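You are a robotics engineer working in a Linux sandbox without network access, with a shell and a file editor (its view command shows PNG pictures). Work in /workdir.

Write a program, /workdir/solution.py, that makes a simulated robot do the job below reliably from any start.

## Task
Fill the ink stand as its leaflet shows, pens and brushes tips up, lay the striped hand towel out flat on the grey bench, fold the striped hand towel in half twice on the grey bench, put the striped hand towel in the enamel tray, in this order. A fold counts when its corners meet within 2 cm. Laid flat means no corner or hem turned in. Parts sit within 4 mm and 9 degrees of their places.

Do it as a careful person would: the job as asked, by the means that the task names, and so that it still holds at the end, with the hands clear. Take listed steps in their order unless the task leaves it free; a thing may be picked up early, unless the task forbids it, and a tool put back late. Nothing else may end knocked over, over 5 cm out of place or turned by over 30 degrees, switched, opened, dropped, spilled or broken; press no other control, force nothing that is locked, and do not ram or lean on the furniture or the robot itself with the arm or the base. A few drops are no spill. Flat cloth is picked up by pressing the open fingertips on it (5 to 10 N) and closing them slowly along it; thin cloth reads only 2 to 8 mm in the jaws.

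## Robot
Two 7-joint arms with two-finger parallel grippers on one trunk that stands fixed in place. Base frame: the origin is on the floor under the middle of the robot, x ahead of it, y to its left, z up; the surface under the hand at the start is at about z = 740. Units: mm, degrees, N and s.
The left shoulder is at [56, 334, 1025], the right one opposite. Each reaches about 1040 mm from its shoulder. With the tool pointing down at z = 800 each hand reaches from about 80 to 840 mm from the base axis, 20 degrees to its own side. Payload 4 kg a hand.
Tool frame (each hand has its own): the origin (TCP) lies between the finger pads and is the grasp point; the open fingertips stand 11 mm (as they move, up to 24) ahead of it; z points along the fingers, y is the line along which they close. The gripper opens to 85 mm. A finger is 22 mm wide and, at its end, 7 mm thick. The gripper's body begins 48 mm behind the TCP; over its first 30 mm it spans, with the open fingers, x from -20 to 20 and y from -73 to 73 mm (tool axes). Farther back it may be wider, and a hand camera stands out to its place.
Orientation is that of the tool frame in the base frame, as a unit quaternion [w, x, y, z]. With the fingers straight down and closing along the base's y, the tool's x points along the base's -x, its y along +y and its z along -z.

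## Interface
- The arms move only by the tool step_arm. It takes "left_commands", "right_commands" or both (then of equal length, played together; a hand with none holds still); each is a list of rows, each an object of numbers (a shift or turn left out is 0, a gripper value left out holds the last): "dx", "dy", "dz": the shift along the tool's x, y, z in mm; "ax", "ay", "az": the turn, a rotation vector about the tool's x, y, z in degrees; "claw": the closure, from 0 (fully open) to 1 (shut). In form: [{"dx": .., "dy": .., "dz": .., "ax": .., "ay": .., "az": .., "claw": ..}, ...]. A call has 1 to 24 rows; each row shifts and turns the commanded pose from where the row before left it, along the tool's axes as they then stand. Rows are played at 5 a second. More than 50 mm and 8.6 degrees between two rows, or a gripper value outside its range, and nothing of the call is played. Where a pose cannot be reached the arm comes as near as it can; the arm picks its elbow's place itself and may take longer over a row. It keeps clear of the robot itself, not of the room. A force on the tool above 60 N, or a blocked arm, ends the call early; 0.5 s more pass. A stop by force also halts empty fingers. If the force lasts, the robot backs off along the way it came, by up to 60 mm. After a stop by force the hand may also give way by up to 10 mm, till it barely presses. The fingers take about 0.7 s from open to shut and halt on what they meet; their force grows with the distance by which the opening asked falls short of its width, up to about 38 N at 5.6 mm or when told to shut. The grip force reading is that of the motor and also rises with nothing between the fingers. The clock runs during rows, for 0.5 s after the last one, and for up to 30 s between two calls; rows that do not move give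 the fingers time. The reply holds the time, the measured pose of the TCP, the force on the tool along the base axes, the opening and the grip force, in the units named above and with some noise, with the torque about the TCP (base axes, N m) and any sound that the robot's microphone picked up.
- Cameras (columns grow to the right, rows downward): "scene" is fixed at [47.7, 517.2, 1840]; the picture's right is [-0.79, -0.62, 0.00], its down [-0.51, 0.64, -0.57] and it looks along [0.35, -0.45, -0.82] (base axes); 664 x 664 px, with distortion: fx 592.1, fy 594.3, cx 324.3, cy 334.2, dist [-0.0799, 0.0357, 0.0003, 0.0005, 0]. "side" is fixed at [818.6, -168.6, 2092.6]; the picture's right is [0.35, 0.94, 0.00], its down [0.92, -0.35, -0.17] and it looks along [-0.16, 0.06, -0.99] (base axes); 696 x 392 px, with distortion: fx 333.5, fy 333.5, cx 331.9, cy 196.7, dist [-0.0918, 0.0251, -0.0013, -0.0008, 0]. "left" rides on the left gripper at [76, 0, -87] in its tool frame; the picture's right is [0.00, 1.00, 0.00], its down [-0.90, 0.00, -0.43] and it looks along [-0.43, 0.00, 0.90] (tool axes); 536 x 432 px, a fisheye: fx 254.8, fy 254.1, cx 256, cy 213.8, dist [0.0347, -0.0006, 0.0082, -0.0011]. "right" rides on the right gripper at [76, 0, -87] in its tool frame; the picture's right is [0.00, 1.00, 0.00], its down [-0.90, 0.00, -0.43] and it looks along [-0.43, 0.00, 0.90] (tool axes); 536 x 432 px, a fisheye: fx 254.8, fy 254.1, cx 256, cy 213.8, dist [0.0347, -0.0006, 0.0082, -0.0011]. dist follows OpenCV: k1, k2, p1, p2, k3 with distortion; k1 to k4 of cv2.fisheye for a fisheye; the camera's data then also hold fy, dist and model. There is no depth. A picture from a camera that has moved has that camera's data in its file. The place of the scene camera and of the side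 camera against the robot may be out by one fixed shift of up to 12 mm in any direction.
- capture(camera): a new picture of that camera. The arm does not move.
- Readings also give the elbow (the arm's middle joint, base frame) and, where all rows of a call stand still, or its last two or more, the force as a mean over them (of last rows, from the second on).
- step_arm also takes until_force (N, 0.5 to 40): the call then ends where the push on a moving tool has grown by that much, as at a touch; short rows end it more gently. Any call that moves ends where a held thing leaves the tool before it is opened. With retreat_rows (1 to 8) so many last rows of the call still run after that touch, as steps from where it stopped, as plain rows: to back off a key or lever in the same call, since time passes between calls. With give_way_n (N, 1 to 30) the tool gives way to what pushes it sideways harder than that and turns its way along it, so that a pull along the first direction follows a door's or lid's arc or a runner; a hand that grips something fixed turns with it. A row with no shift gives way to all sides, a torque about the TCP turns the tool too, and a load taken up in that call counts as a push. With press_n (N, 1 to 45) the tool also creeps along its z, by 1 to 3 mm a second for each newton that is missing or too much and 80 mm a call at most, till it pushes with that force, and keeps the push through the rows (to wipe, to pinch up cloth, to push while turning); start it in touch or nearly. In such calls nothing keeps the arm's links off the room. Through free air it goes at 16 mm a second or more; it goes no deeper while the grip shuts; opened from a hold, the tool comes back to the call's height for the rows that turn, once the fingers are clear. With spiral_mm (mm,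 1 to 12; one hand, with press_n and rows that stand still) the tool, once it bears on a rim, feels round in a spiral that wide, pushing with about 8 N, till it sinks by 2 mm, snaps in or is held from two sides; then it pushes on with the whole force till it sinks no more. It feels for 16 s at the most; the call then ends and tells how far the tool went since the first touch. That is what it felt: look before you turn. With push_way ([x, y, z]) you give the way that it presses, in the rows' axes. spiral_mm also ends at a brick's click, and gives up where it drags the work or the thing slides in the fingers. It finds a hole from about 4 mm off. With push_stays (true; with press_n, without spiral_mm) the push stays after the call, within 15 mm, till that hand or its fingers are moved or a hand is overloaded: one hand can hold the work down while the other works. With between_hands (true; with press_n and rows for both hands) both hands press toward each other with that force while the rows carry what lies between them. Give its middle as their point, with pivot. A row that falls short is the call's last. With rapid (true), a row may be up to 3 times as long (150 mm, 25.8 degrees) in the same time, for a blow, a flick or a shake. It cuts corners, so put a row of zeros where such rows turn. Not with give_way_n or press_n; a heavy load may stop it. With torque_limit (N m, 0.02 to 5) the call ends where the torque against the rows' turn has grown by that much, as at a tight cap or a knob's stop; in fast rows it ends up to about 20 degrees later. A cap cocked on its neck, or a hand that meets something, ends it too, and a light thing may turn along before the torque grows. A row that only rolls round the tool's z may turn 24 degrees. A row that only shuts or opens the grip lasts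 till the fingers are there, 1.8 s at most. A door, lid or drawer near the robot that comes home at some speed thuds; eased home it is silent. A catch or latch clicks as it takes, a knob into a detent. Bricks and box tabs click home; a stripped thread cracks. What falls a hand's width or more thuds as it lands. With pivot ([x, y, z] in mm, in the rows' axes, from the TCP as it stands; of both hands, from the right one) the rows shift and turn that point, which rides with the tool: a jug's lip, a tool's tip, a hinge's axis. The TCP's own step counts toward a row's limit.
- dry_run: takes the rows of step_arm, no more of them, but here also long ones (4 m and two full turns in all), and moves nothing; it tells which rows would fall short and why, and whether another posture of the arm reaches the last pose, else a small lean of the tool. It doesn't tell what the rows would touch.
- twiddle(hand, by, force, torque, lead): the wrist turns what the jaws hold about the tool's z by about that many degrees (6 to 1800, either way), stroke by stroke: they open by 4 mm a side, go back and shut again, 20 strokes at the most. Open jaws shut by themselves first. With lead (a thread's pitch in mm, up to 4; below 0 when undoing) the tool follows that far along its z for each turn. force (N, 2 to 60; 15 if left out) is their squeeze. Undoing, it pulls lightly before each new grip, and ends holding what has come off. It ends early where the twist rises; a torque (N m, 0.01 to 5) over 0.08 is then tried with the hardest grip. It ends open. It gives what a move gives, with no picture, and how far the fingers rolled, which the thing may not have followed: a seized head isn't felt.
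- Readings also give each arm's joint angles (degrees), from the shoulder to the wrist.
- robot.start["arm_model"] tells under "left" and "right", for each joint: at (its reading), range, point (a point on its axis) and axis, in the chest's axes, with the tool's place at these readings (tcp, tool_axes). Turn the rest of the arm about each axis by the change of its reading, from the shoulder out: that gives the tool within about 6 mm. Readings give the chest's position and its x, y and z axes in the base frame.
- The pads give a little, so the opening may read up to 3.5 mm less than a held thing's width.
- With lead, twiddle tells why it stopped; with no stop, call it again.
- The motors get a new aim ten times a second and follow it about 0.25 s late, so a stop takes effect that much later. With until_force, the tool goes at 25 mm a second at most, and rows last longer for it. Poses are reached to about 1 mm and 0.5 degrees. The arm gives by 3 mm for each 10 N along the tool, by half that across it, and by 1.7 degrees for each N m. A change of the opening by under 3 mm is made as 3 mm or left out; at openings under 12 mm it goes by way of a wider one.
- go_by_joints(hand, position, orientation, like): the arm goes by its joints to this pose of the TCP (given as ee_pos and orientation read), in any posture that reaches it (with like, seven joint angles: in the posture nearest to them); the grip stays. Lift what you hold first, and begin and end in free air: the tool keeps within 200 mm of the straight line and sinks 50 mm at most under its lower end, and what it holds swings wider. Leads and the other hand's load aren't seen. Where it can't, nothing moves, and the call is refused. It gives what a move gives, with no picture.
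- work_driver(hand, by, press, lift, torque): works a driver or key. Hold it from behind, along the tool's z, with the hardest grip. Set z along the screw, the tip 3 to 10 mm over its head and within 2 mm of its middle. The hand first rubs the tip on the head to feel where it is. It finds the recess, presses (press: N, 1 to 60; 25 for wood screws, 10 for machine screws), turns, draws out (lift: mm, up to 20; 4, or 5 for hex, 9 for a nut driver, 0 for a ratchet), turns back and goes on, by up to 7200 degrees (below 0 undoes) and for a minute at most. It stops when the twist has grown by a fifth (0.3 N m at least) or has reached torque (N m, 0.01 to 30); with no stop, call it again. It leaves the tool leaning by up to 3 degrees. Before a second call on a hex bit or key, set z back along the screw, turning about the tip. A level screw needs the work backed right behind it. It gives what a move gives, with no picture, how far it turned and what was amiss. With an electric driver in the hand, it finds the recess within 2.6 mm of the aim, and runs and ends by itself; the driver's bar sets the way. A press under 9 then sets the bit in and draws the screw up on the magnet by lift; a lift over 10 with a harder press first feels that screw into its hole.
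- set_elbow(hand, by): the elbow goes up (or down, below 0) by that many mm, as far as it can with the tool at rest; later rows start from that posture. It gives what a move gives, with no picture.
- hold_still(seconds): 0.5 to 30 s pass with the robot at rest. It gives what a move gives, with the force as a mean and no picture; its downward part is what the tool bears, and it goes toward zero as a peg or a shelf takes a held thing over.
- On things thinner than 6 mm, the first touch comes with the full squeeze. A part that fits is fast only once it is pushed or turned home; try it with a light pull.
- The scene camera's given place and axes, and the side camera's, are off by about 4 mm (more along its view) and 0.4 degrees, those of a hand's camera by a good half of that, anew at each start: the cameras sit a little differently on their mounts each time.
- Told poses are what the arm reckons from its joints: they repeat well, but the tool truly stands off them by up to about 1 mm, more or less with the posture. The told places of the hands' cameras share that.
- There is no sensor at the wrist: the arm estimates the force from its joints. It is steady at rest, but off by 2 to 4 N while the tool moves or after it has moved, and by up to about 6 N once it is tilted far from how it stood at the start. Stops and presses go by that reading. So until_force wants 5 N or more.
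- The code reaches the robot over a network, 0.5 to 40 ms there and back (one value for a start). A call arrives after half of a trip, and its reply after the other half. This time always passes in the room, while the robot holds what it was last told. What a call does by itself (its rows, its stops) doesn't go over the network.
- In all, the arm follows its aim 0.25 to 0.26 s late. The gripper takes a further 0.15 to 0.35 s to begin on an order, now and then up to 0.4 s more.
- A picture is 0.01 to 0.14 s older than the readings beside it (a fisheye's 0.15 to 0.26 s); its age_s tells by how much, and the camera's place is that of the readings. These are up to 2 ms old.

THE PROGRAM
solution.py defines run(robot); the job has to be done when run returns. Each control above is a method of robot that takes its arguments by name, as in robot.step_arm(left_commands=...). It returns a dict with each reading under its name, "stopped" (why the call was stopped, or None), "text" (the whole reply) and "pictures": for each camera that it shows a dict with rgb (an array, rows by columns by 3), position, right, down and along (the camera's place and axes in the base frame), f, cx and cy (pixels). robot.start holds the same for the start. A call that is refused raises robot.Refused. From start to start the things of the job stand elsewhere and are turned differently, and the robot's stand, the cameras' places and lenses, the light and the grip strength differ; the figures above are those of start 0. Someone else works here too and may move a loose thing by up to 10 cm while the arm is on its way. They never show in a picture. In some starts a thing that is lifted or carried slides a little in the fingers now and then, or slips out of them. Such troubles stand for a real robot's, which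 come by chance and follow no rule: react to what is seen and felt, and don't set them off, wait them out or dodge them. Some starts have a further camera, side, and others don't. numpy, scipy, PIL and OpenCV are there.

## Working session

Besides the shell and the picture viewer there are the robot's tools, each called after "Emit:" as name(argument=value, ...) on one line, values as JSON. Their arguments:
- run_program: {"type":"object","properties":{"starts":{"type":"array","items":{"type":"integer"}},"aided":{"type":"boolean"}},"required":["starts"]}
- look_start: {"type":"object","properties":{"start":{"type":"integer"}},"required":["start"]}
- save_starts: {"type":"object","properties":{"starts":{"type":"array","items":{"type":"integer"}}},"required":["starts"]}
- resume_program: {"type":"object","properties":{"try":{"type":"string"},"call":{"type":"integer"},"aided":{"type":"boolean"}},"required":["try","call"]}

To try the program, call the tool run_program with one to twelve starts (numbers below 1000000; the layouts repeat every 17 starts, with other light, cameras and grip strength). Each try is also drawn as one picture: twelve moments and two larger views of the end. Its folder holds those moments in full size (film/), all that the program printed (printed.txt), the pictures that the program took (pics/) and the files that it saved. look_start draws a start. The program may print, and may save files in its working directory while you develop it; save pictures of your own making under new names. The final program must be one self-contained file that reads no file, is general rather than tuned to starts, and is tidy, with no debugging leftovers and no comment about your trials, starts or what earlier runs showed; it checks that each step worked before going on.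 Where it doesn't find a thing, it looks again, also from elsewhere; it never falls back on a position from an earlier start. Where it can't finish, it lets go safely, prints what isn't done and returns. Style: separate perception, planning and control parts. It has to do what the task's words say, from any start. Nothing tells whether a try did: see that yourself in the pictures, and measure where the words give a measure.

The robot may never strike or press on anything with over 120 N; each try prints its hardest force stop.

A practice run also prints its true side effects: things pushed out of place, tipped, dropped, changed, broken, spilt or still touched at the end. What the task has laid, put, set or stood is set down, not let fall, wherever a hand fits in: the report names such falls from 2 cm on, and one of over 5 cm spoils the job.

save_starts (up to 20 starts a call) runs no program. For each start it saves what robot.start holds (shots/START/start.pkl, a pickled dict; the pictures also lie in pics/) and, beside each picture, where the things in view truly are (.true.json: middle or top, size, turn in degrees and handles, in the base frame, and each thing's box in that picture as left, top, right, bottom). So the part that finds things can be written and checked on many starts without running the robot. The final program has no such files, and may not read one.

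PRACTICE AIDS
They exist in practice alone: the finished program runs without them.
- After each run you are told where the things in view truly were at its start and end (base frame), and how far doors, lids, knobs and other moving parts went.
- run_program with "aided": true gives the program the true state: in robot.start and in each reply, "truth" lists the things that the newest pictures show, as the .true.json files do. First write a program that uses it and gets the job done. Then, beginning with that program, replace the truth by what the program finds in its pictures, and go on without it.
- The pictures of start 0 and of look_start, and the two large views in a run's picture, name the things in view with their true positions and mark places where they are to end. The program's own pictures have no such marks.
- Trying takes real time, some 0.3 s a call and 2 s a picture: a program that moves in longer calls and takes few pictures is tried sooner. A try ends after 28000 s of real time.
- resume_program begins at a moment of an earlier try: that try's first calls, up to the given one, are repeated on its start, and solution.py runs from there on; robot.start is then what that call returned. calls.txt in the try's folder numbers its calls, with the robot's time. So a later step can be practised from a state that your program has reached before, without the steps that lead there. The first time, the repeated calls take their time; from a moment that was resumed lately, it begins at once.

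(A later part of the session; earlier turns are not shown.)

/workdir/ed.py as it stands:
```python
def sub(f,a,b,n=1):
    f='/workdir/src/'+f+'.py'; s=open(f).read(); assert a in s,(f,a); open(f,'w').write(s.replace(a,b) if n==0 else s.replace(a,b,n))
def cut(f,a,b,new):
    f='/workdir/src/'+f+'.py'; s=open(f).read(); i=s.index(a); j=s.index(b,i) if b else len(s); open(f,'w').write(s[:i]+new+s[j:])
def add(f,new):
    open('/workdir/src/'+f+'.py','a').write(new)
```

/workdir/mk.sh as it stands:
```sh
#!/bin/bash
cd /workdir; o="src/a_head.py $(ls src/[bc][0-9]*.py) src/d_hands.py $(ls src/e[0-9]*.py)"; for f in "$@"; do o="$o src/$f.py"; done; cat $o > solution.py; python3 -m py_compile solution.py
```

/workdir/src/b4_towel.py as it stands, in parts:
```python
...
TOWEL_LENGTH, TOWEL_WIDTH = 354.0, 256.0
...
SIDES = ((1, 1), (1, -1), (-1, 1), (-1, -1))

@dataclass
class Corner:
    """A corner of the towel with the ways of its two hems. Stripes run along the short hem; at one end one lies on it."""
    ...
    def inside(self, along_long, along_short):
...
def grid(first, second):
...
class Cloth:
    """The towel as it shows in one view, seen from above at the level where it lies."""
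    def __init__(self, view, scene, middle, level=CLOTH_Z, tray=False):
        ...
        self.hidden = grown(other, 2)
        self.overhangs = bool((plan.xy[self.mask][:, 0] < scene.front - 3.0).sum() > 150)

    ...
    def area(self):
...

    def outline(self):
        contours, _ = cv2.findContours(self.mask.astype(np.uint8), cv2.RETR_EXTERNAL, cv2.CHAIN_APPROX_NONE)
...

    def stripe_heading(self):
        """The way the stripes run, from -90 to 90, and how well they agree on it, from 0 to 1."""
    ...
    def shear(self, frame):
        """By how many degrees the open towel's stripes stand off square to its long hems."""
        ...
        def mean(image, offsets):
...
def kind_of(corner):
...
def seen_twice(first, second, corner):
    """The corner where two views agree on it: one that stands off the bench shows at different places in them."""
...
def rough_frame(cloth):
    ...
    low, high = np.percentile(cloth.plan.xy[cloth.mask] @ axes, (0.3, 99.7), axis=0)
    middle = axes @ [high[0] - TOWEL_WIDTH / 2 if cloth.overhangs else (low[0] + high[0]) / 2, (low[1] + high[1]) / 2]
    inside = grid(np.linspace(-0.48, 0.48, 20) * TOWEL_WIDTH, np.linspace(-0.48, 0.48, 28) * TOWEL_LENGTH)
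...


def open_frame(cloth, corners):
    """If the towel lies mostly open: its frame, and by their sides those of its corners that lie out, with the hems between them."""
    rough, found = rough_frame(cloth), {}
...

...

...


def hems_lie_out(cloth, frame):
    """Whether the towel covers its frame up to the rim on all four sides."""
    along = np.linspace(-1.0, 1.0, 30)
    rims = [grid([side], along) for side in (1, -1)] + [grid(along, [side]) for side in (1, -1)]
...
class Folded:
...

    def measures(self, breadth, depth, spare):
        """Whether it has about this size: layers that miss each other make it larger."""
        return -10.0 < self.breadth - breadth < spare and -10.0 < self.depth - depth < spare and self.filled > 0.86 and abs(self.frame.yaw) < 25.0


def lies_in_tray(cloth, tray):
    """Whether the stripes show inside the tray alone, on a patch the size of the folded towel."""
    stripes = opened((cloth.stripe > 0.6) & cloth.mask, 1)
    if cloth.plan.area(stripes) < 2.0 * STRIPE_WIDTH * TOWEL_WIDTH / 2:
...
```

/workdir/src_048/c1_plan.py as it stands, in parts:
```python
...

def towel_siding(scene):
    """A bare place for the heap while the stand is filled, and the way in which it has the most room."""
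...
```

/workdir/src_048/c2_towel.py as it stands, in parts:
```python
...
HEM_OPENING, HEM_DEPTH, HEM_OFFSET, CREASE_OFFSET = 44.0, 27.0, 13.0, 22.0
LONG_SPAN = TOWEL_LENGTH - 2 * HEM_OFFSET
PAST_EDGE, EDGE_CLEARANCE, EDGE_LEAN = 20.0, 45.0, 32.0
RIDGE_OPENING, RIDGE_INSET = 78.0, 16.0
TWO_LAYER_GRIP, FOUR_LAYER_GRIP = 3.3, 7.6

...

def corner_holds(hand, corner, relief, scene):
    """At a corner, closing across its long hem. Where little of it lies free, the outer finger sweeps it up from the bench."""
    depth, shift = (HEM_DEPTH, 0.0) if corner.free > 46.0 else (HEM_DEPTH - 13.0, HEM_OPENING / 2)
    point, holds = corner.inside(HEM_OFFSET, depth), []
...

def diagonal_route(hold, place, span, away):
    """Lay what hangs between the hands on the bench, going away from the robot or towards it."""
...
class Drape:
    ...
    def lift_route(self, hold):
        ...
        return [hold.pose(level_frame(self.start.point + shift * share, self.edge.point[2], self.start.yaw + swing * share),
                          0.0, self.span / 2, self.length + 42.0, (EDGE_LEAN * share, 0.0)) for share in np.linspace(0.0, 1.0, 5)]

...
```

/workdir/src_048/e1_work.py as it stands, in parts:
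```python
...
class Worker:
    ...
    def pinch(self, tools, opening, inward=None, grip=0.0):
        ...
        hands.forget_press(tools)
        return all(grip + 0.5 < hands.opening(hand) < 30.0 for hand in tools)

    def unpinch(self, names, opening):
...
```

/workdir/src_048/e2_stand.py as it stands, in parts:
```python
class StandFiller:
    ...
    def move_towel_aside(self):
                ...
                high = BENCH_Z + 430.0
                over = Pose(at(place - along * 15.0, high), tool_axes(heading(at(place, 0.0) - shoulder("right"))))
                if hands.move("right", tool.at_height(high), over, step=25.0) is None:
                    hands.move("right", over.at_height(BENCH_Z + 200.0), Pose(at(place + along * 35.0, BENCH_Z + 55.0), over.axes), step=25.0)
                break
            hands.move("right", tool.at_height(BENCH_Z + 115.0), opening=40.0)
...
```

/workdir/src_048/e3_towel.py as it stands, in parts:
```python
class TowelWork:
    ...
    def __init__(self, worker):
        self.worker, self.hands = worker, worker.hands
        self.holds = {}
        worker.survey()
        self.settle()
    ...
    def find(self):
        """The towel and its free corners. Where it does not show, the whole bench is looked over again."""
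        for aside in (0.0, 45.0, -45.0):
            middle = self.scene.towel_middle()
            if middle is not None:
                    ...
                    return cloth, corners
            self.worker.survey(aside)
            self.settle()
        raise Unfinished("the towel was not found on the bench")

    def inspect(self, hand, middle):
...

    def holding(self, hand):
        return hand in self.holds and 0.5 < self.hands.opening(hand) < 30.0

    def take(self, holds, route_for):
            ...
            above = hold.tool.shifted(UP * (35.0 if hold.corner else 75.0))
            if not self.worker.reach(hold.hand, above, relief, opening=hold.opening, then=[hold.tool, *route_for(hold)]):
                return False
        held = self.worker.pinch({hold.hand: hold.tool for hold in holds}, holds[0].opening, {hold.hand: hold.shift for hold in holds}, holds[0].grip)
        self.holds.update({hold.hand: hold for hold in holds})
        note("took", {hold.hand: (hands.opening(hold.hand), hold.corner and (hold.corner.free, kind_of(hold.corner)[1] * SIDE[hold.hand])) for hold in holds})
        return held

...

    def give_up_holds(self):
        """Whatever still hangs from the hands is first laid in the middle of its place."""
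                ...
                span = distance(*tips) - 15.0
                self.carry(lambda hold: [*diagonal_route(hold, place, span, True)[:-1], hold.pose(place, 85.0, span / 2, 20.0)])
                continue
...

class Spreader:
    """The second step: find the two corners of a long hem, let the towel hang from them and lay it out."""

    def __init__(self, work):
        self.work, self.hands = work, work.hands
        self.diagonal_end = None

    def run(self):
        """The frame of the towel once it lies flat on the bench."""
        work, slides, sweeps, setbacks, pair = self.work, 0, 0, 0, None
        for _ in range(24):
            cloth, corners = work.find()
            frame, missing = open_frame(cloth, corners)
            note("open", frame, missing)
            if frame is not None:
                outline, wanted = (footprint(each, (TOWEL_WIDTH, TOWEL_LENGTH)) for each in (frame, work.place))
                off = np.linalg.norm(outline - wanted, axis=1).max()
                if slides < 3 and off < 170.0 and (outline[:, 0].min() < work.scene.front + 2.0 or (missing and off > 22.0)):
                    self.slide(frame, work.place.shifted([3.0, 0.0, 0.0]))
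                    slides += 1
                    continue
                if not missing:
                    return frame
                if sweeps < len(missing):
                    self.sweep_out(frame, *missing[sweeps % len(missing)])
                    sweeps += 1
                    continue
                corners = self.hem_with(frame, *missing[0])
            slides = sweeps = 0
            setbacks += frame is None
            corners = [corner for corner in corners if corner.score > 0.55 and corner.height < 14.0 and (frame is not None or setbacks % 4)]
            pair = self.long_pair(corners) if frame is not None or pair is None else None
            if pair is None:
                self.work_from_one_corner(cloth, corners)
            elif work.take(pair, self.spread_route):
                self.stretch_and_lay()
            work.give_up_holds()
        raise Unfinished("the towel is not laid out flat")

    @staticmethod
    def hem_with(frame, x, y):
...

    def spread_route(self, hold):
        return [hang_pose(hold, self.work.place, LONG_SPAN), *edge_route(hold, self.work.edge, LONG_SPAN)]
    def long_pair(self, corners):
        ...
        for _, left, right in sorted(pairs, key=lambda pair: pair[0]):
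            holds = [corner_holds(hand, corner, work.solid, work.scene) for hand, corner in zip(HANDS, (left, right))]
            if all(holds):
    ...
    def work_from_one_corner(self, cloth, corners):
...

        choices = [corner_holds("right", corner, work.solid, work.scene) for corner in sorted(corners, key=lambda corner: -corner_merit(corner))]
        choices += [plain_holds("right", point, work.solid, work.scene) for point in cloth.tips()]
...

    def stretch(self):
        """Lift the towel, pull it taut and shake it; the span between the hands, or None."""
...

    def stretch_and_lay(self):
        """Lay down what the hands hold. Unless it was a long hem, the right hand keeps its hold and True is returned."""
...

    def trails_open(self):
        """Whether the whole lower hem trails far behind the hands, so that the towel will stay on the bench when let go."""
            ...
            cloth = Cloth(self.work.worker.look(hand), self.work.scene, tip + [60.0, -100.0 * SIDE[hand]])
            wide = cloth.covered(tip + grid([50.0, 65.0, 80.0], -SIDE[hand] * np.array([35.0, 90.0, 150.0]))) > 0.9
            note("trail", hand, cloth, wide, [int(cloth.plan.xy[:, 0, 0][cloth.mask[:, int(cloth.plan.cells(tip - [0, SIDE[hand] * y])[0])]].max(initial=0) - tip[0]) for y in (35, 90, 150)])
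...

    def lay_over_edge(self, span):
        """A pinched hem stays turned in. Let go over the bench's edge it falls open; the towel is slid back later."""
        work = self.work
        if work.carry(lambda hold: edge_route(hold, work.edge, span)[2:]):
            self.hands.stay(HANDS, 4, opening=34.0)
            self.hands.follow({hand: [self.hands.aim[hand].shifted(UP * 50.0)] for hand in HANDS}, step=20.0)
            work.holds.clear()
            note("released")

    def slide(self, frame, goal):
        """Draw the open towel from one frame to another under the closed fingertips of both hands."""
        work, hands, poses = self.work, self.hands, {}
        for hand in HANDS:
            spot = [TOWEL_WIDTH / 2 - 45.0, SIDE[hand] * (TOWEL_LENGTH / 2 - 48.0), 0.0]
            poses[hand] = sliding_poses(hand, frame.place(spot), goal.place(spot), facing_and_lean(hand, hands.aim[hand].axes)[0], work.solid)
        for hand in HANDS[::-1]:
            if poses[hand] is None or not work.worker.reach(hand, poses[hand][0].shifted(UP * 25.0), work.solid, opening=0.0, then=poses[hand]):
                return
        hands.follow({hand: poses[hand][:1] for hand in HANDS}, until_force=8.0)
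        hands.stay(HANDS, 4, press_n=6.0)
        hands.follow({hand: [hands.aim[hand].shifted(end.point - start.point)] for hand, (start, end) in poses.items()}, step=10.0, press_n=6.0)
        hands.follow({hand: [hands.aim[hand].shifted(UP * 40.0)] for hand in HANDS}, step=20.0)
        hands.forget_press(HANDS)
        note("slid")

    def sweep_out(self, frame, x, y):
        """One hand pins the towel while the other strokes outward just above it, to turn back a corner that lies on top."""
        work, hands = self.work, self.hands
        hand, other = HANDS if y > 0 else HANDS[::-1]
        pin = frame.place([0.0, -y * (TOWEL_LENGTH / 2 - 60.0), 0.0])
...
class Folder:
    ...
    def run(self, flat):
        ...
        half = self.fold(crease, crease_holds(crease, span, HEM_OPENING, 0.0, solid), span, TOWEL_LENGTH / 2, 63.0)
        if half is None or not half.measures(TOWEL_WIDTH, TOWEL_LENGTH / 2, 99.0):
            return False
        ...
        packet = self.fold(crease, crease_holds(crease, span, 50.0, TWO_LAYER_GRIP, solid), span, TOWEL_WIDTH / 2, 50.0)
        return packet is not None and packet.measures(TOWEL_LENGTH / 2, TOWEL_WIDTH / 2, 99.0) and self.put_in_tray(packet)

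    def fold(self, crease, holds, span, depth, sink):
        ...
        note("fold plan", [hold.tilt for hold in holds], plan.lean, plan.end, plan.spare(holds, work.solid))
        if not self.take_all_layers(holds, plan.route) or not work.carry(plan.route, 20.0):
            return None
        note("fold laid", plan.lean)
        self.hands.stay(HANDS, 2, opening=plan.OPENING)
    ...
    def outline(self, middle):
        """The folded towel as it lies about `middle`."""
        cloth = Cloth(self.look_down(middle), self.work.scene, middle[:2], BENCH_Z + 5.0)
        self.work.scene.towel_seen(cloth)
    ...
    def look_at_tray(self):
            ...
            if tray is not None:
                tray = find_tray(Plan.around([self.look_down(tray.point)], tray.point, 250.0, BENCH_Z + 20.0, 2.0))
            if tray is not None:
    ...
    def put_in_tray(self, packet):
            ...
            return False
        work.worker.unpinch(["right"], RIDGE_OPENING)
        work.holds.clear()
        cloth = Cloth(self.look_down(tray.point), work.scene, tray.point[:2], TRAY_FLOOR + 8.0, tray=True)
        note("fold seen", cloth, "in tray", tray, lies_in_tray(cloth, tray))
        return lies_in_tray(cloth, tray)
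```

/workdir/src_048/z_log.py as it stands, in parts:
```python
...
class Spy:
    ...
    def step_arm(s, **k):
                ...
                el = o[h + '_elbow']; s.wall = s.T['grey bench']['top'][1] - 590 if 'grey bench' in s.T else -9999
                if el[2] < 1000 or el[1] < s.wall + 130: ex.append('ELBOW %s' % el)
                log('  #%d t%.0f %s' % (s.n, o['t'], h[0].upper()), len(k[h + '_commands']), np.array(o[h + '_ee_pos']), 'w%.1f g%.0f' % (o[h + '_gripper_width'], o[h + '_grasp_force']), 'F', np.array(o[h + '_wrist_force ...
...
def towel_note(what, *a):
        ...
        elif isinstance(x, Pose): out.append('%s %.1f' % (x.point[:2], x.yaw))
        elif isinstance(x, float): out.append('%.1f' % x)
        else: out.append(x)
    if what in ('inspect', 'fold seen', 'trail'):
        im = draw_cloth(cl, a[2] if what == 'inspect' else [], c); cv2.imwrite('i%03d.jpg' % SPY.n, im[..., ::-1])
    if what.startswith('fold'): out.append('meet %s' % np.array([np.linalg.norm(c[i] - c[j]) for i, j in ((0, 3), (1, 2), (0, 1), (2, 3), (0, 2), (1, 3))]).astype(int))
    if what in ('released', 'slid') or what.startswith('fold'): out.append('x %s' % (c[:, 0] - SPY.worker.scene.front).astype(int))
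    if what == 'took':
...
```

```bash
cd /workdir && cat > k10.py <<'EOF'
from tl import *
from multiprocessing import Pool
def job(a):
    run,st=a; out=[]
    C=[r for r in caps(run,st) if r['hand'] in HANDS]; B={}; cur=[]; S=None; pair=[]
    for r in C:
        t=r['T'].get('striped hand towel',{})
        if r['tag'].startswith('survey'):
            v=mkview(r,B.get(r['hand'])); B.setdefault(r['hand'],v.bench_tone); cur.append(v)
            if len(cur)==3: SV=cur; S=None; cur=[]
        elif r['tag'].startswith('inspect<find'):
            pair.append(r)
            if len(pair)<2: continue
            P,pair=pair,[]
            if t.get('lies_open',0)<0.55: continue
            if S is None: S=read_scene(SV,None)
            c=np.array(t['own_corners'],float); mid=np.array([S.front+135,c[:,1].mean()])
            cl=[Cloth(mkview(p,B.get(p['hand'])),S,mid) for p in P]
            corners=[seen_twice(f,s,k) for f,s in zip(cl,cl[::-1]) for k in f.corners()]; corners.sort(key=lambda k:-k.score)
            corners=[k for i,k in enumerate(corners) if all(distance(k.point,o.point)>15 for o in corners[:i])]
            fr,found=open_frame(cl[-1],corners)
            s='%d_%d #%d open %.2f z%s over%d agree %.2f '%(run,st,r['n'],t['lies_open'],(c[:,2]-740).astype(int),cl[-1].overhangs,cl[-1].stripe_heading()[1])
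            if fr is not None:
                s+=' '.join('%s:h%d'%(''.join('+' if q>0 else '-' for q in k),v.height) for k,v in found.items())+' hems%d'%hems_lie_out(cl[-1],fr)
                if t['lies_open']>0.94 and not cl[-1].overhangs:
                    L=fr.local(c); o={(int(np.sign(p[0])),int(np.sign(p[1]))):q for p,q in zip(L,c)}
                    if len(o)==4: s+=' shear %.1f %.1f true %.1f'%(cl[0].shear(fr),cl[1].shear(fr),np.degrees((np.linalg.norm(o[1,1]-o[-1,-1])-np.linalg.norm(o[1,-1]-o[-1,1]))/415))
            else: s+='NONE'
            out.append(s)
    return out
J=[tuple(map(int,re.findall(r'(\d+)_start(\d+)',d)[0])) for d in sorted(glob.glob('runs/02[0-4]*')+glob.glob('runs/03[45]*')+glob.glob('runs/046*'))]
def safe(a):
    try: return job(a)
    except Exception as e: return ['%s ERR %r'%(a,e)]
with Pool(os.cpu_count()) as p:
    for o in p.map(safe,J): 
        for s in o: print(s)
EOF
nproc; time python3 k10.py
```

```text
2
34_46 #16 open 1.00 z[8 1 9 0] over1 agree 1.00 +-:h0 -+:h2 --:h0 hems1
34_46 #29 open 1.00 z[7 1 8 1] over0 agree 1.00 +-:h0 -+:h5 --:h0 hems0 shear -0.6 -0.6 true -6.8
34_46 #42 open 0.99 z[8 1 9 1] over0 agree 1.00 +-:h0 -+:h5 --:h0 hems1 shear 0.3 0.4 true -5.5
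34_46 #75 open 0.77 z[-72  22   1   1] over1 agree 0.98  hems0
34_46 #108 open 1.00 z[ 4  1  1 12] over1 agree 1.00 ++:h0 +-:h0 -+:h2 hems1
34_46 #121 open 1.00 z[ 3  1  1 22] over0 agree 1.00 ++:h0 +-:h0 -+:h5 hems1 shear -1.1 -1.0 true -3.7
34_46 #135 open 1.00 z[ 3  1  1 19] over0 agree 1.00 ++:h0 +-:h0 -+:h2 --:h17 hems1 shear -1.0 -1.0 true -1.3
35_32 #16 open 1.00 z[1 1 1 1] over0 agree 1.00 ++:h0 +-:h2 -+:h2 --:h0 hems1 shear 1.3 1.1 true 1.5
46_17 #489 open 0.77 z[-60 -64   1   1] over0 agree 1.00 NONE
46_17 #502 open 1.00 z[1 1 1 1] over0 agree 1.00 ++:h2 +-:h0 -+:h2 --:h7 hems1 shear 0.7 0.8 true 1.6
46_19 #360 open 0.76 z[-44 -59   1   1] over1 agree 0.99  hems0
46_24 #342 open 0.72 z[   1    1 -104  -53] over1 agree 1.00 ++:h5 +-:h2 hems0
46_24 #372 open 0.83 z[-14   0   1   3] over1 agree 0.99 ++:h0 +-:h2 hems0
46_24 #388 open 1.00 z[2 3 1 3] over0 agree 1.00 ++:h0 +-:h12 -+:h0 --:h2 hems1 shear 2.2 0.5 true 1.2
46_24 #401 open 1.00 z[2 4 1 1] over0 agree 1.00 ++:h2 +-:h9 -+:h2 --:h0 hems1 shear 0.5 0.6 true 0.6
46_26 #295 open 0.80 z[-48 -64   1  29] over1 agree 1.00  hems0
46_26 #308 open 1.00 z[ 1  1  1 29] over0 agree 1.00 ++:h0 -+:h2 --:h2 hems1 shear 0.6 0.6 true 4.6
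46_26 #322 open 0.95 z[15  1  1 22] over0 agree 0.99 ++:h0 +-:h20 -+:h0 hems0 shear -4.1 -4.1 true -2.3
46_26 #336 open 0.95 z[ 1  1  1 19] over0 agree 0.98 ++:h2 -+:h0 hems0 shear -2.8 -2.9 true 0.1
46_26 #366 open 0.82 z[-43 -64   1  22] over1 agree 0.99 ++:h0 +-:h19 hems0
46_26 #380 open 0.99 z[ 1  1  1 21] over0 agree 1.00 ++:h0 +-:h15 -+:h0 --:h13 hems1 shear -1.1 -1.2 true 0.5
46_26 #394 open 1.00 z[ 1  1  1 20] over0 agree 1.00 ++:h0 +-:h19 -+:h0 --:h5 hems1 shear -1.1 -1.2 true 0.9
46_26 #424 open 0.66 z[  6   1 -93 -95] over1 agree 1.00  hems0
46_26 #525 open 0.72 z[-62 -62   1   1] over1 agree 0.99  hems0
real	0m20.487s
user	0m32.225s
sys	0m1.778s
```

```bash
cd /workdir && cat > /tmp/e2.py <<'EOF'
import sys; sys.path.insert(0,'/workdir')
from ed import *
sub('b4_towel','self.overhangs = bool((plan.xy[self.mask][:, 0] < scene.front - 3.0).sum() > 150)','self.at_edge = plan.area(self.mask & (plan.xy[..., 0] < scene.front + 9.0)) > 200.0')
sub('b4_towel','cloth.overhangs','cloth.at_edge')
sub('b4_towel','''    def measures(self, breadth, depth, spare):
        """Whether it has about this size: layers that miss each other make it larger."""
        return -10.0 < self.breadth - breadth < spare and -10.0 < self.depth - depth < spare and self.filled > 0.86 and abs(self.frame.yaw) < 25.0
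''','''    def measures(self, size, spare):
        """Whether it has about this breadth and depth: layers that miss each other make it larger."""
        excess = np.array([self.breadth, self.depth]) - size
        return bool(((-10.0 < excess) & (excess < spare)).all() and self.filled > 0.86 and abs(self.frame.yaw) < 25.0)
''')
sub('b4_towel','''    def outline(self):''','''    def stripes(self):
        return opened((self.stripe > 0.6) & self.mask, 1)

    def outline(self):''')
sub('b4_towel','stripes = opened((cloth.stripe > 0.6) & cloth.mask, 1)','stripes = cloth.stripes()')
# planning
sub('c2_towel','''def corner_holds(hand, corner, relief, scene):
    """At a corner, closing across its long hem. Where little of it lies free, the outer finger sweeps it up from the bench."""
    depth, shift = (HEM_DEPTH, 0.0) if corner.free > 46.0 else''','''def corner_holds(hand, corner, relief, scene, other_way=False):
    """At a corner, closing across its long hem. Where little of it lies free, the outer finger sweeps it up from the bench."""
    depth, shift = (HEM_DEPTH, 0.0) if (corner.free > 46.0) != other_way else''')
cut('c2_towel','def diagonal_route','@dataclass\nclass Drape','''def drag_way(start, end, length):
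    """Distances and heights for the hands: down till what hangs from them lands at `start`, then round it towards `end`."""
    arc = [way(angle) * length * [np.sign(end - start), 1.0] + [start, 0.0] for angle in (90.0, 68.0, 48.0, 28.0)]
    return [(start, length + 40.0), *arc]


def diagonal_route(hold, place, span, away):
    """Lay what hangs between the hands on the bench and draw it out, going away from the robot or towards it."""
    start, end = (-TOWEL_WIDTH / 2 - 20.0, 100.0) if away else (TOWEL_WIDTH / 2, -100.0)
    steps = [*drag_way(start, end, 150.0 if span > LONG_SPAN + 35.0 else HANGING), (end, 36.0)]
    return [hold.near_pose(place, x, span / 2, height, 6.0) for x, height in steps]


def edge_route(hold, edge, span):
    """From the far side to just beyond the bench's front edge; the last pose but one is a place to look from."""
    start = TOWEL_WIDTH + 10.0
    return [*(hold.near_pose(edge, x, span / 2, height, 5.0) for x, height in drag_way(start, 0.0, HANGING)), hold.near_pose(edge, -PAST_EDGE, span / 2, 14.0)]


def hem_to_lay_anew(frame, found, better):
    """The ends of the better long hem of an open towel, or of the worse. One that is turned in is taken farther along."""
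    far, near = (((x, 1) in found) + ((x, -1) in found) for x in (1, -1))
    x, ends = 1 if far == near or (far > near) == better else -1, []
    for y in (1, -1):
        end = corner_of(frame, x, y)
        end.point, end.striped = found[x, y].point if (x, y) in found else end.inside(36.0, 0.0), y > 0
        ends.append(end)
    return ends


''')
sub('c2_towel','LONG_SPAN = TOWEL_LENGTH - 2 * HEM_OFFSET','LONG_SPAN, HANGING = TOWEL_LENGTH - 2 * HEM_OFFSET, 200.0')
sub('c2_towel','FOUR_LAYER_GRIP = 3.3, 7.6','FOUR_LAYER_GRIP = 3.3, 5.8')
sub('c2_towel','for share in np.linspace(0.0, 1.0, 5)]','for share in np.linspace(0.0, 1.0, 9)]')
# control
sub('e1_work','''        return all(grip + 0.5 < hands.opening(hand) < 30.0 for hand in tools)
''','''        return all(self.has_cloth(hand, grip) for hand in tools)

    def has_cloth(self, hand, grip=0.0):
        return grip + 0.5 < self.hands.opening(hand) < 30.0
''')
sub('e3_towel','return hand in self.holds and 0.5 < self.hands.opening(hand) < 30.0','return hand in self.holds and self.worker.has_cloth(hand)')
sub('e3_towel','''        self.holds = {}
        worker.survey()''','''        self.holds, self.misses = {}, 0
        worker.survey()''')
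sub('e3_towel','''        for aside in (0.0, 45.0, -45.0):
            middle = self.scene.towel_middle()''','''        for aside in (0.0, 45.0, -45.0, 0.0):
            middle = self.scene.towel_middle()''')
sub('e3_towel','''            self.worker.survey(aside)
            self.settle()
        raise Unfinished("the towel was not found on the bench")
''','''            if self.scene.tray is not None:
                self.fetch_from_tray()
            self.worker.survey(aside)
            self.settle()
        raise Unfinished("the towel was not found on the bench")

    def look_down(self, point):
        return self.worker.look_down("right", point, 345.0, Relief(self.scene), facing=0.0, tilts=(8.0, 20.0)) or self.worker.look("right")

    def look_in_tray(self):
        middle = self.scene.tray.point
        return Cloth(self.look_down(middle), self.scene, middle[:2], TRAY_FLOOR + 8.0, tray=True)

    def fetch_from_tray(self):
        """If the towel lies in the tray, lift it back onto the bench."""
        def route(hold):
            return [hold.tool.shifted(UP * 150.0), *raise_route(hold, self.place, hold.tool)]

        cloth, tray = self.look_in_tray(), self.scene.tray
        spots = cloth.plan.xy[cloth.stripes() & cloth.plan.inside(footprint(tray, TRAY_SIZE - 90.0))]
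        if len(spots) > 200:
            holds = plain_holds("right", spots[np.linalg.norm(spots - spots.mean(0), axis=1).argmin()], self.solid, self.scene)
            if holds and self.take(holds, route):
                self.carry(route)
            self.give_up_holds()
''')
sub('e3_towel','''        self.holds.update({hold.hand: hold for hold in holds})
''','''        self.holds.update({hold.hand: hold for hold in holds})
        self.misses = 0 if held else self.misses + 1
''')
sub('e3_towel','''opening=hold.opening, then=[hold.tool, *route_for(hold)]):
                return False''','''opening=hold.opening, then=[hold.tool, *route_for(hold)]):
                self.misses += 2
                return False''')
sub('e3_towel','''    def holding(self, hand):''','''    def choose(self, choices, route_for):
        """The easiest hold at the first place that has any; where pinches keep missing, at the next places in turn."""
        choices = [holds for holds in choices if holds]
        return self.easiest(choices[self.misses // 2 % len(choices)], route_for) if choices else None

    def corner_holds(self, hand, corner):
        return corner_holds(hand, corner, self.solid, self.scene, other_way=self.misses % 2 == 1)

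    def plain_holds(self, hand, point):
        return plain_holds(hand, point, self.solid, self.scene)

    def holding(self, hand):''')
sub('e3_towel','holds = plain_holds("right", spots[np.linalg.norm(spots - spots.mean(0), axis=1).argmin()], self.solid, self.scene)','holds = self.plain_holds("right", spots[np.linalg.norm(spots - spots.mean(0), axis=1).argmin()])')
cut('e3_towel','class Spreader:','    def spread_route','''class Spreader:
    """The second step: find the two corners of a long hem, let the towel hang from them and lay it out."""

    def __init__(self, work):
        self.work, self.hands = work, work.hands

    def run(self):
        """The frame of the towel once it lies flat on the bench."""
        work, tried, laid_anew, pair = self.work, [], 0, None
        for _ in range(36):
            cloth, corners = work.find()
            frame, found = open_frame(cloth, corners)
            note("open", frame, list(found), frame and cloth.shear(frame))
            if frame is not None:
                flat = lies_flat(cloth, frame, found, 16.0 if laid_anew < 2 else 26.0)
                if self.touch_up(cloth, frame, found, flat, tried):
                    continue
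                if flat:
                    return frame
                corners = hem_to_lay_anew(frame, found, better=laid_anew % 2 == 0)
                laid_anew += 1
            tried = []
            corners = [corner for corner in corners if corner.score > 0.55 and corner.height < 16.0]
            pair = self.long_pair(corners) if frame is not None or pair is None else None
            if pair is None:
                self.work_from_one_corner(cloth, corners)
            elif work.take(pair, self.spread_route):
                span = self.stretch()
                if span is not None and not self.lay_over_edge(span):
                    self.lay_drawn_out(span)
            work.give_up_holds()
        raise Unfinished("the towel is not laid out flat")

    def touch_up(self, cloth, frame, found, flat, tried):
        """Do one thing that the open towel needs and that is not yet among those `tried`; tell whether there was any."""
        work = self.work
        outline, wanted = (footprint(each, (TOWEL_WIDTH, TOWEL_LENGTH)) for each in (frame, work.place))
        off = np.linalg.norm(outline - wanted, axis=1).max()
        turned_in = [side for side in SIDES if side not in found and side not in tried]
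        if tried.count("slide") < 3 and off < 170.0 and (outline[:, 0].min() < work.scene.front + 2.0 or off > (45.0 if flat else 25.0)):
            tried.append("slide")
            self.slide(frame, work.place.shifted([3.0, 0.0, 0.0]))
        elif turned_in and len(found) > 1 and cloth.area > 0.9 * TOWEL_LENGTH * TOWEL_WIDTH:
            tried.append(turned_in[0])
            self.sweep_out(frame, *turned_in[0])
        elif len(found) > 2 and abs(cloth.shear(frame)) > 0.6 and "square" not in tried:
            tried.append("square")
            self.pull_square(frame, cloth.shear(frame))
        else:
            return False
        return True

''')
sub('e3_towel','holds = [corner_holds(hand, corner, work.solid, work.scene) for hand, corner in zip(HANDS, (left, right))]','holds = [work.corner_holds(hand, corner) for hand, corner in zip(HANDS, (left, right))]')
cut('e3_towel','        choices = [corner_holds("right", corner','    def stretch(self)','''        choices = [work.corner_holds("right", corner) for corner in sorted(corners, key=lambda corner: -corner_merit(corner))]
        anchor = work.choose(choices + [work.plain_holds("right", point) for point in cloth.tips()], route)
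        if anchor is None or not work.take([anchor], route) or not self.draw_out() or self.hands.opening("right") > 4.5:
            return
        diagonal_end = None
        for _ in range(4):
            second = self.second_hold(anchor, diagonal_end, *work.inspect("left", place.point[:2]))
            if second is None:
                return
            if not work.take([second], self.spread_route):
                work.let_go(*work.holds.keys() & {"left"})
                continue
            span = self.stretch()
            if span is None or self.lay_over_edge(span):
                return
            if span < LONG_SPAN - 55.0:
                work.let_go("left")
                diagonal_end, laid = None, self.draw_out()
            else:
                laid = self.lay_drawn_out(span)
                diagonal_end = tip_of(self.hands.aim["left"]) if span > LONG_SPAN + 35.0 else None
                work.let_go("left")
            if not laid:
                return

    def draw_out(self):
        """Let the towel hang from the right hand, shake it and trail it out on the bench; tell whether the hand still has it."""
        work = self.work
        work.worker.make_way_for("right", Relief(work.scene))
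        return (work.carry(lambda hold: raise_route(hold, work.place, self.hands.aim["right"]), 30.0) and work.shake([0.0, 45.0, 40.0])
                and work.carry(lambda hold: draw_route(hold, work.place), 30.0))

    def second_hold(self, anchor, diagonal_end, cloth, corners):
        """A hold for the left hand on the other corner of the held hem, or else on the far end of the towel."""
        work, held = self.work, self.hands.aim["right"]
        corners, tips = second_places(anchor.corner, tip_of(held), diagonal_end, corners, cloth.tips())
        choices = [work.corner_holds("left", corner) for corner in corners] + [work.plain_holds("left", point) for point in tips]
        return work.choose([[hold for hold in holds if hands_apart(hold.tool, held) > 35.0] for holds in choices], self.spread_route)

''')
cut('e3_towel','    def stretch_and_lay','    def trails_open','''    def lay_over_edge(self, span):
        """If the hands hold a long hem, lay the towel out; tell whether they did.

        A pinched hem stays turned in. Let go over the bench's edge it falls open; the towel is slid back later.
        """
        work = self.work
        if not -55.0 < span - LONG_SPAN < 35.0 or not work.carry(lambda hold: edge_route(hold, work.edge, span)[:-1]):
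            return False
        if not self.trails_open() or not work.carry(lambda hold: edge_route(hold, work.edge, span)[-1:]):
            return False
        self.hands.stay(HANDS, 4, opening=34.0)
        self.hands.follow({hand: [self.hands.aim[hand].shifted(UP * 50.0)] for hand in HANDS}, step=20.0)
        work.holds.clear()
        note("released")
        return True

    def lay_drawn_out(self, span):
        """Lay down what the hands hold so that the other corners show, the one next to the right hand's on top."""
        work, corner = self.work, self.work.holds["right"].corner
        away = corner is None or kind_of(corner)[1] < 0
        return work.carry(lambda hold: [hang_pose(hold, work.place, span - 10.0), *diagonal_route(hold, work.place, span, away)])

''')
sub('e3_towel','grid([50.0, 65.0, 80.0]','grid([50.0, 75.0, 100.0]')
cut('e3_towel','    def lay_over_edge(self, span):\n        """A pinched','    def sweep_out','''    def drag(self, moves):
        """Press the closed fingertips of both hands on the towel and move each from a start to a goal."""
        work, hands = self.work, self.hands
        poses = {hand: sliding_poses(hand, *moves[hand], facing_and_lean(hand, hands.aim[hand].axes)[0], work.solid) for hand in HANDS}
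        for hand in HANDS[::-1]:
            if poses[hand] is None or not work.worker.reach(hand, poses[hand][0].shifted(UP * 25.0), work.solid, opening=0.0, then=poses[hand]):
                return
        hands.follow({hand: poses[hand][:1] for hand in HANDS}, until_force=8.0)
        hands.stay(HANDS, 4, press_n=6.0)
        hands.follow({hand: [hands.aim[hand].shifted(end.point - start.point)] for hand, (start, end) in poses.items()}, step=10.0, press_n=6.0)
        hands.follow({hand: [hands.aim[hand].shifted(UP * 40.0)] for hand in HANDS}, step=20.0)
        hands.forget_press(HANDS)
        note("slid")

    def slide(self, frame, goal):
        """Draw the open towel by its far corners from one frame to another."""
        self.drag({hand: [corner_of(each, 1, SIDE[hand]).inside(48.0, 45.0) for each in (frame, goal)] for hand in HANDS})

    def pull_square(self, frame, shear):
        """Draw the ends of the shorter diagonal apart: the halves of a sheared towel would miss each other."""
        ends = {hand: corner_of(frame, -np.sign(shear) * SIDE[hand], SIDE[hand]).inside(40.0, 30.0) for hand in HANDS}
        pull = 4.0 + 3.6 * min(abs(shear), 4.0)
        self.drag({hand: [end, end + unit(end - frame.point[:2]) * pull] for hand, end in ends.items()})

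''')
sub('c2_towel','def hem_to_lay_anew','''def second_places(anchor, held, diagonal_end, corners, tips):
    """Where the other end of the held long hem may be: corners, then mere tips, the likeliest first.

    Failing that the far end will do, unless the towel has just been laid down by that diagonal.
    """
    def beyond(point):
        return distance(point, held) > TOWEL_LENGTH + 4.0

    def fits(corner):
        return distance(corner.point, held) > 265.0 if anchor is None else corner.striped != anchor.striped and distance(corner.point, held) > 180.0

    corners = [corner for corner in corners if corner.score > 0.5 and corner.height < 16.0 and fits(corner)]
    corners.sort(key=lambda corner: beyond(corner.point) - corner_merit(corner))
    tips = [tip for tip in tips if distance(tip, held) > 220.0]
    if diagonal_end is None:
        return corners, sorted(tips, key=lambda tip: -distance(tip, held))[:2]
    across = way(heading(diagonal_end - held) + 90.0)

    def aside(point):
        return abs((point - held[:2]) @ across)

    return ([corner for corner in corners if aside(corner.point) > 70.0 and not beyond(corner.point)],
            sorted((tip for tip in tips if aside(tip) > 70.0), key=lambda tip: -aside(tip))[:2])


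def hem_to_lay_anew''')
sub('b4_towel','''def hems_lie_out(cloth, frame):
    """Whether the towel covers its frame up to the rim on all four sides."""
''','''def lies_flat(cloth, frame, found, curl):
    """Whether all corners lie out, none curled higher than `curl`, and the towel covers its frame up to the rim on all sides."""
    if len(found) < 4 or max(corner.height for corner in found.values()) > curl:
        return False
''')
sub('b4_towel','those of its corners that lie out, with the hems between them."""','those of its corners that lie out."""')
# folder
sub('e3_towel','half.measures(TOWEL_WIDTH, TOWEL_LENGTH / 2, 99.0)','half.measures((TOWEL_WIDTH, TOWEL_LENGTH / 2), (15.0, 12.0))')
sub('e3_towel','packet.measures(TOWEL_LENGTH / 2, TOWEL_WIDTH / 2, 99.0)','packet.measures((TOWEL_LENGTH / 2, TOWEL_WIDTH / 2), (16.0, 17.0))')
sub('e3_towel','''        if not self.take_all_layers(holds, plan.route) or not work.carry(plan.route, 20.0):
            return None
''','''        if not self.take_all_layers(holds, plan.route):
            return None
        if not any(work.carry(plan.lift_route, step) for step in (20.0, 8.0)) or not work.carry(plan.lay_route, 20.0):
            return None
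''')
cut('e3_towel','        work = self.work\n        for _ in range(3):\n            if work.take(holds, route_for)','    def outline','''        work, opening = self.work, holds[0].opening
        for _ in range(5):
            if work.take(holds, route_for):
                return True
            if any(hold.hand not in work.holds for hold in holds):
                break
            holds = [hold for hold in holds if not work.worker.has_cloth(hold.hand, hold.grip)]
            work.spread_ridge([hold.hand for hold in holds], opening)
        work.spread_ridge(list(work.holds), opening)
        return False

''')
sub('e3_towel','''    def give_up_holds(self):''','''    def spread_ridge(self, hands, opening):
        if hands:
            self.worker.unpinch(hands, opening)
        for hand in hands:
            del self.holds[hand]

    def give_up_holds(self):''')
sub('e3_towel','cloth = Cloth(self.look_down(middle), self.work.scene','cloth = Cloth(self.work.look_down(middle), self.work.scene')
sub('e3_towel','Plan.around([self.look_down(tray.point)]','Plan.around([work.look_down(tray.point)]')
sub('e3_towel','''        work.worker.unpinch(["right"], RIDGE_OPENING)
        work.holds.clear()
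        cloth = Cloth(self.look_down(tray.point), work.scene, tray.point[:2], TRAY_FLOOR + 8.0, tray=True)
''','''        note("fold dragged")
        work.spread_ridge(["right"], RIDGE_OPENING)
        work.scene.towel = None
        cloth = work.look_in_tray()
''')
sub('e3_towel','''        work, hands = self.work, self.hands
        self.look_at_tray()''','''        work = self.work
        self.look_at_tray()''')
sub('e3_towel','*diagonal_route(hold, place, span, True)[:-1], hold.pose(place, 85.0, span / 2, 20.0)]','*diagonal_route(hold, place, span, True), hold.pose(place, 100.0, span / 2, 20.0)]')
# aside
sub('e2_stand','''                over = Pose(at(place - along * 15.0, high), tool_axes(heading(at(place, 0.0) - shoulder("right"))))
                if hands.move("right", tool.at_height(high), over, step=25.0) is None:
                    hands.move("right", over.at_height(BENCH_Z + 200.0), Pose(at(place + along * 35.0, BENCH_Z + 55.0), over.axes), step=25.0)
''','''                facing = heading(at(place, 0.0) - shoulder("right"))
                up, over = leaning_pose("right", at(handle, high), tool.yaw), leaning_pose("right", at(place - along * 15.0, high), facing)
                if hands.move("right", up, over, step=25.0) is None:
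                    down = at(place - along * 15.0, BENCH_Z + 200.0), at(place + along * 35.0, BENCH_Z + 55.0)
                    hands.move("right", *(leaning_pose("right", point, facing) for point in down), step=25.0)
''')
sub('c1_plan','def towel_siding','''def leaning_pose(hand, point, facing):
    """The tool at a point, with the wrist leaning towards the shoulder as little as will do."""
    poses = [Pose(point, tool_axes(facing, unit((shoulder(hand) - point)[:2]) * lean)) for lean in (0.0, 10.0, 20.0, 30.0, 40.0)]
    return next((pose for pose in poses if reachable(hand, pose, 140.0)), poses[0])


def towel_siding''')
# logging
sub('z_log',"if what in ('released', 'slid') or","if what in ('open', 'slid') or what == 'fold plan': out.append('diag %d' % (np.linalg.norm(c[0] - c[2]) - np.linalg.norm(c[1] - c[3])))\n    if what.startswith('fold s') or what == 'fold dragged': out.append('y %s' % c[:, 1].astype(int))\n    if what in ('released', 'slid') or")
sub('z_log',"                if el[2] < 1000 or","                if 'passed its' in (o['stopped'] or '') or 'block' in (o['stopped'] or ''): ex.append('STOP %s %s %s' % (np.array(o[h + '_joint angles']), el, o['stopped']))\n                if el[2] < 1000 or")
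sub('z_log',"elif isinstance(x, float): out.append('%.1f' % x)\n        else: out.append(x)\n    if what in ('inspect'","elif isinstance(x, float): out.append('%.1f' % x)\n        elif what == 'open' and isinstance(x, list): out.append(' '.join(''.join('+' if q > 0 else '-' for q in k) for k in x))\n        else: out.append(x)\n    if what in ('inspect'")
EOF
python3 /tmp/e2.py && ./mk.sh z_log y6 && sed -i 's/\.overhangs/.at_edge/g; s/hems_lie_out(cl\[-1\],fr)/lies_flat(cl[-1],fr,found,16)/' k10.py && python3 k10.py | cut -c1-120
```

```text
34_46 #16 open 1.00 z[8 1 9 0] over1 agree 1.00 +-:h0 -+:h2 --:h0 hems0
34_46 #29 open 1.00 z[7 1 8 1] over0 agree 1.00 +-:h0 -+:h5 --:h0 hems0 shear -0.6 -0.6 true -6.8
34_46 #42 open 0.99 z[8 1 9 1] over0 agree 1.00 +-:h0 -+:h5 --:h0 hems0 shear 0.3 0.4 true -5.5
34_46 #75 open 0.77 z[-72  22   1   1] over1 agree 0.98  hems0
34_46 #108 open 1.00 z[ 4  1  1 12] over1 agree 1.00 ++:h0 +-:h0 -+:h2 hems0
34_46 #121 open 1.00 z[ 3  1  1 22] over0 agree 1.00 ++:h0 +-:h0 -+:h5 hems0 shear -1.1 -1.0 true -3.7
34_46 #135 open 1.00 z[ 3  1  1 19] over0 agree 1.00 ++:h0 +-:h0 -+:h2 --:h17 hems0 shear -1.0 -1.0 true -1.3
35_32 #16 open 1.00 z[1 1 1 1] over0 agree 1.00 ++:h0 +-:h2 -+:h2 --:h0 hems1 shear 1.3 1.1 true 1.5
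46_17 #489 open 0.77 z[-60 -64   1   1] over1 agree 1.00 ++:h2 +-:h5 hems0
46_17 #502 open 1.00 z[1 1 1 1] over0 agree 1.00 ++:h2 +-:h0 -+:h2 --:h7 hems1 shear 0.7 0.8 true 1.6
46_19 #360 open 0.76 z[-44 -59   1   1] over1 agree 0.99  hems0
46_24 #342 open 0.72 z[   1    1 -104  -53] over1 agree 1.00 ++:h5 +-:h2 hems0
46_24 #372 open 0.83 z[-14   0   1   3] over1 agree 0.99 ++:h0 +-:h2 hems0
46_24 #388 open 1.00 z[2 3 1 3] over0 agree 1.00 ++:h0 +-:h12 -+:h0 --:h2 hems1 shear 2.2 0.5 true 1.2
46_24 #401 open 1.00 z[2 4 1 1] over0 agree 1.00 ++:h2 +-:h9 -+:h2 --:h0 hems1 shear 0.5 0.6 true 0.6
46_26 #295 open 0.80 z[-48 -64   1  29] over1 agree 1.00  hems0
46_26 #308 open 1.00 z[ 1  1  1 29] over0 agree 1.00 ++:h0 -+:h2 --:h2 hems0 shear 0.6 0.6 true 4.6
46_26 #322 open 0.95 z[15  1  1 22] over0 agree 0.99 ++:h0 +-:h20 -+:h0 hems0 shear -4.1 -4.1 true -2.3
46_26 #336 open 0.95 z[ 1  1  1 19] over0 agree 0.98 ++:h2 -+:h0 hems0 shear -2.8 -2.9 true 0.1
46_26 #366 open 0.82 z[-43 -64   1  22] over1 agree 0.99 ++:h0 +-:h19 hems0
46_26 #380 open 0.99 z[ 1  1  1 21] over0 agree 1.00 ++:h0 +-:h15 -+:h0 --:h13 hems1 shear -1.1 -1.2 true 0.5
46_26 #394 open 1.00 z[ 1  1  1 20] over0 agree 1.00 ++:h0 +-:h19 -+:h0 --:h5 hems0 shear -1.1 -1.2 true 0.9
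46_26 #424 open 0.66 z[  6   1 -93 -95] over1 agree 1.00  hems0
46_26 #525 open 0.72 z[-62 -62   1   1] over1 agree 0.99  hems0
```

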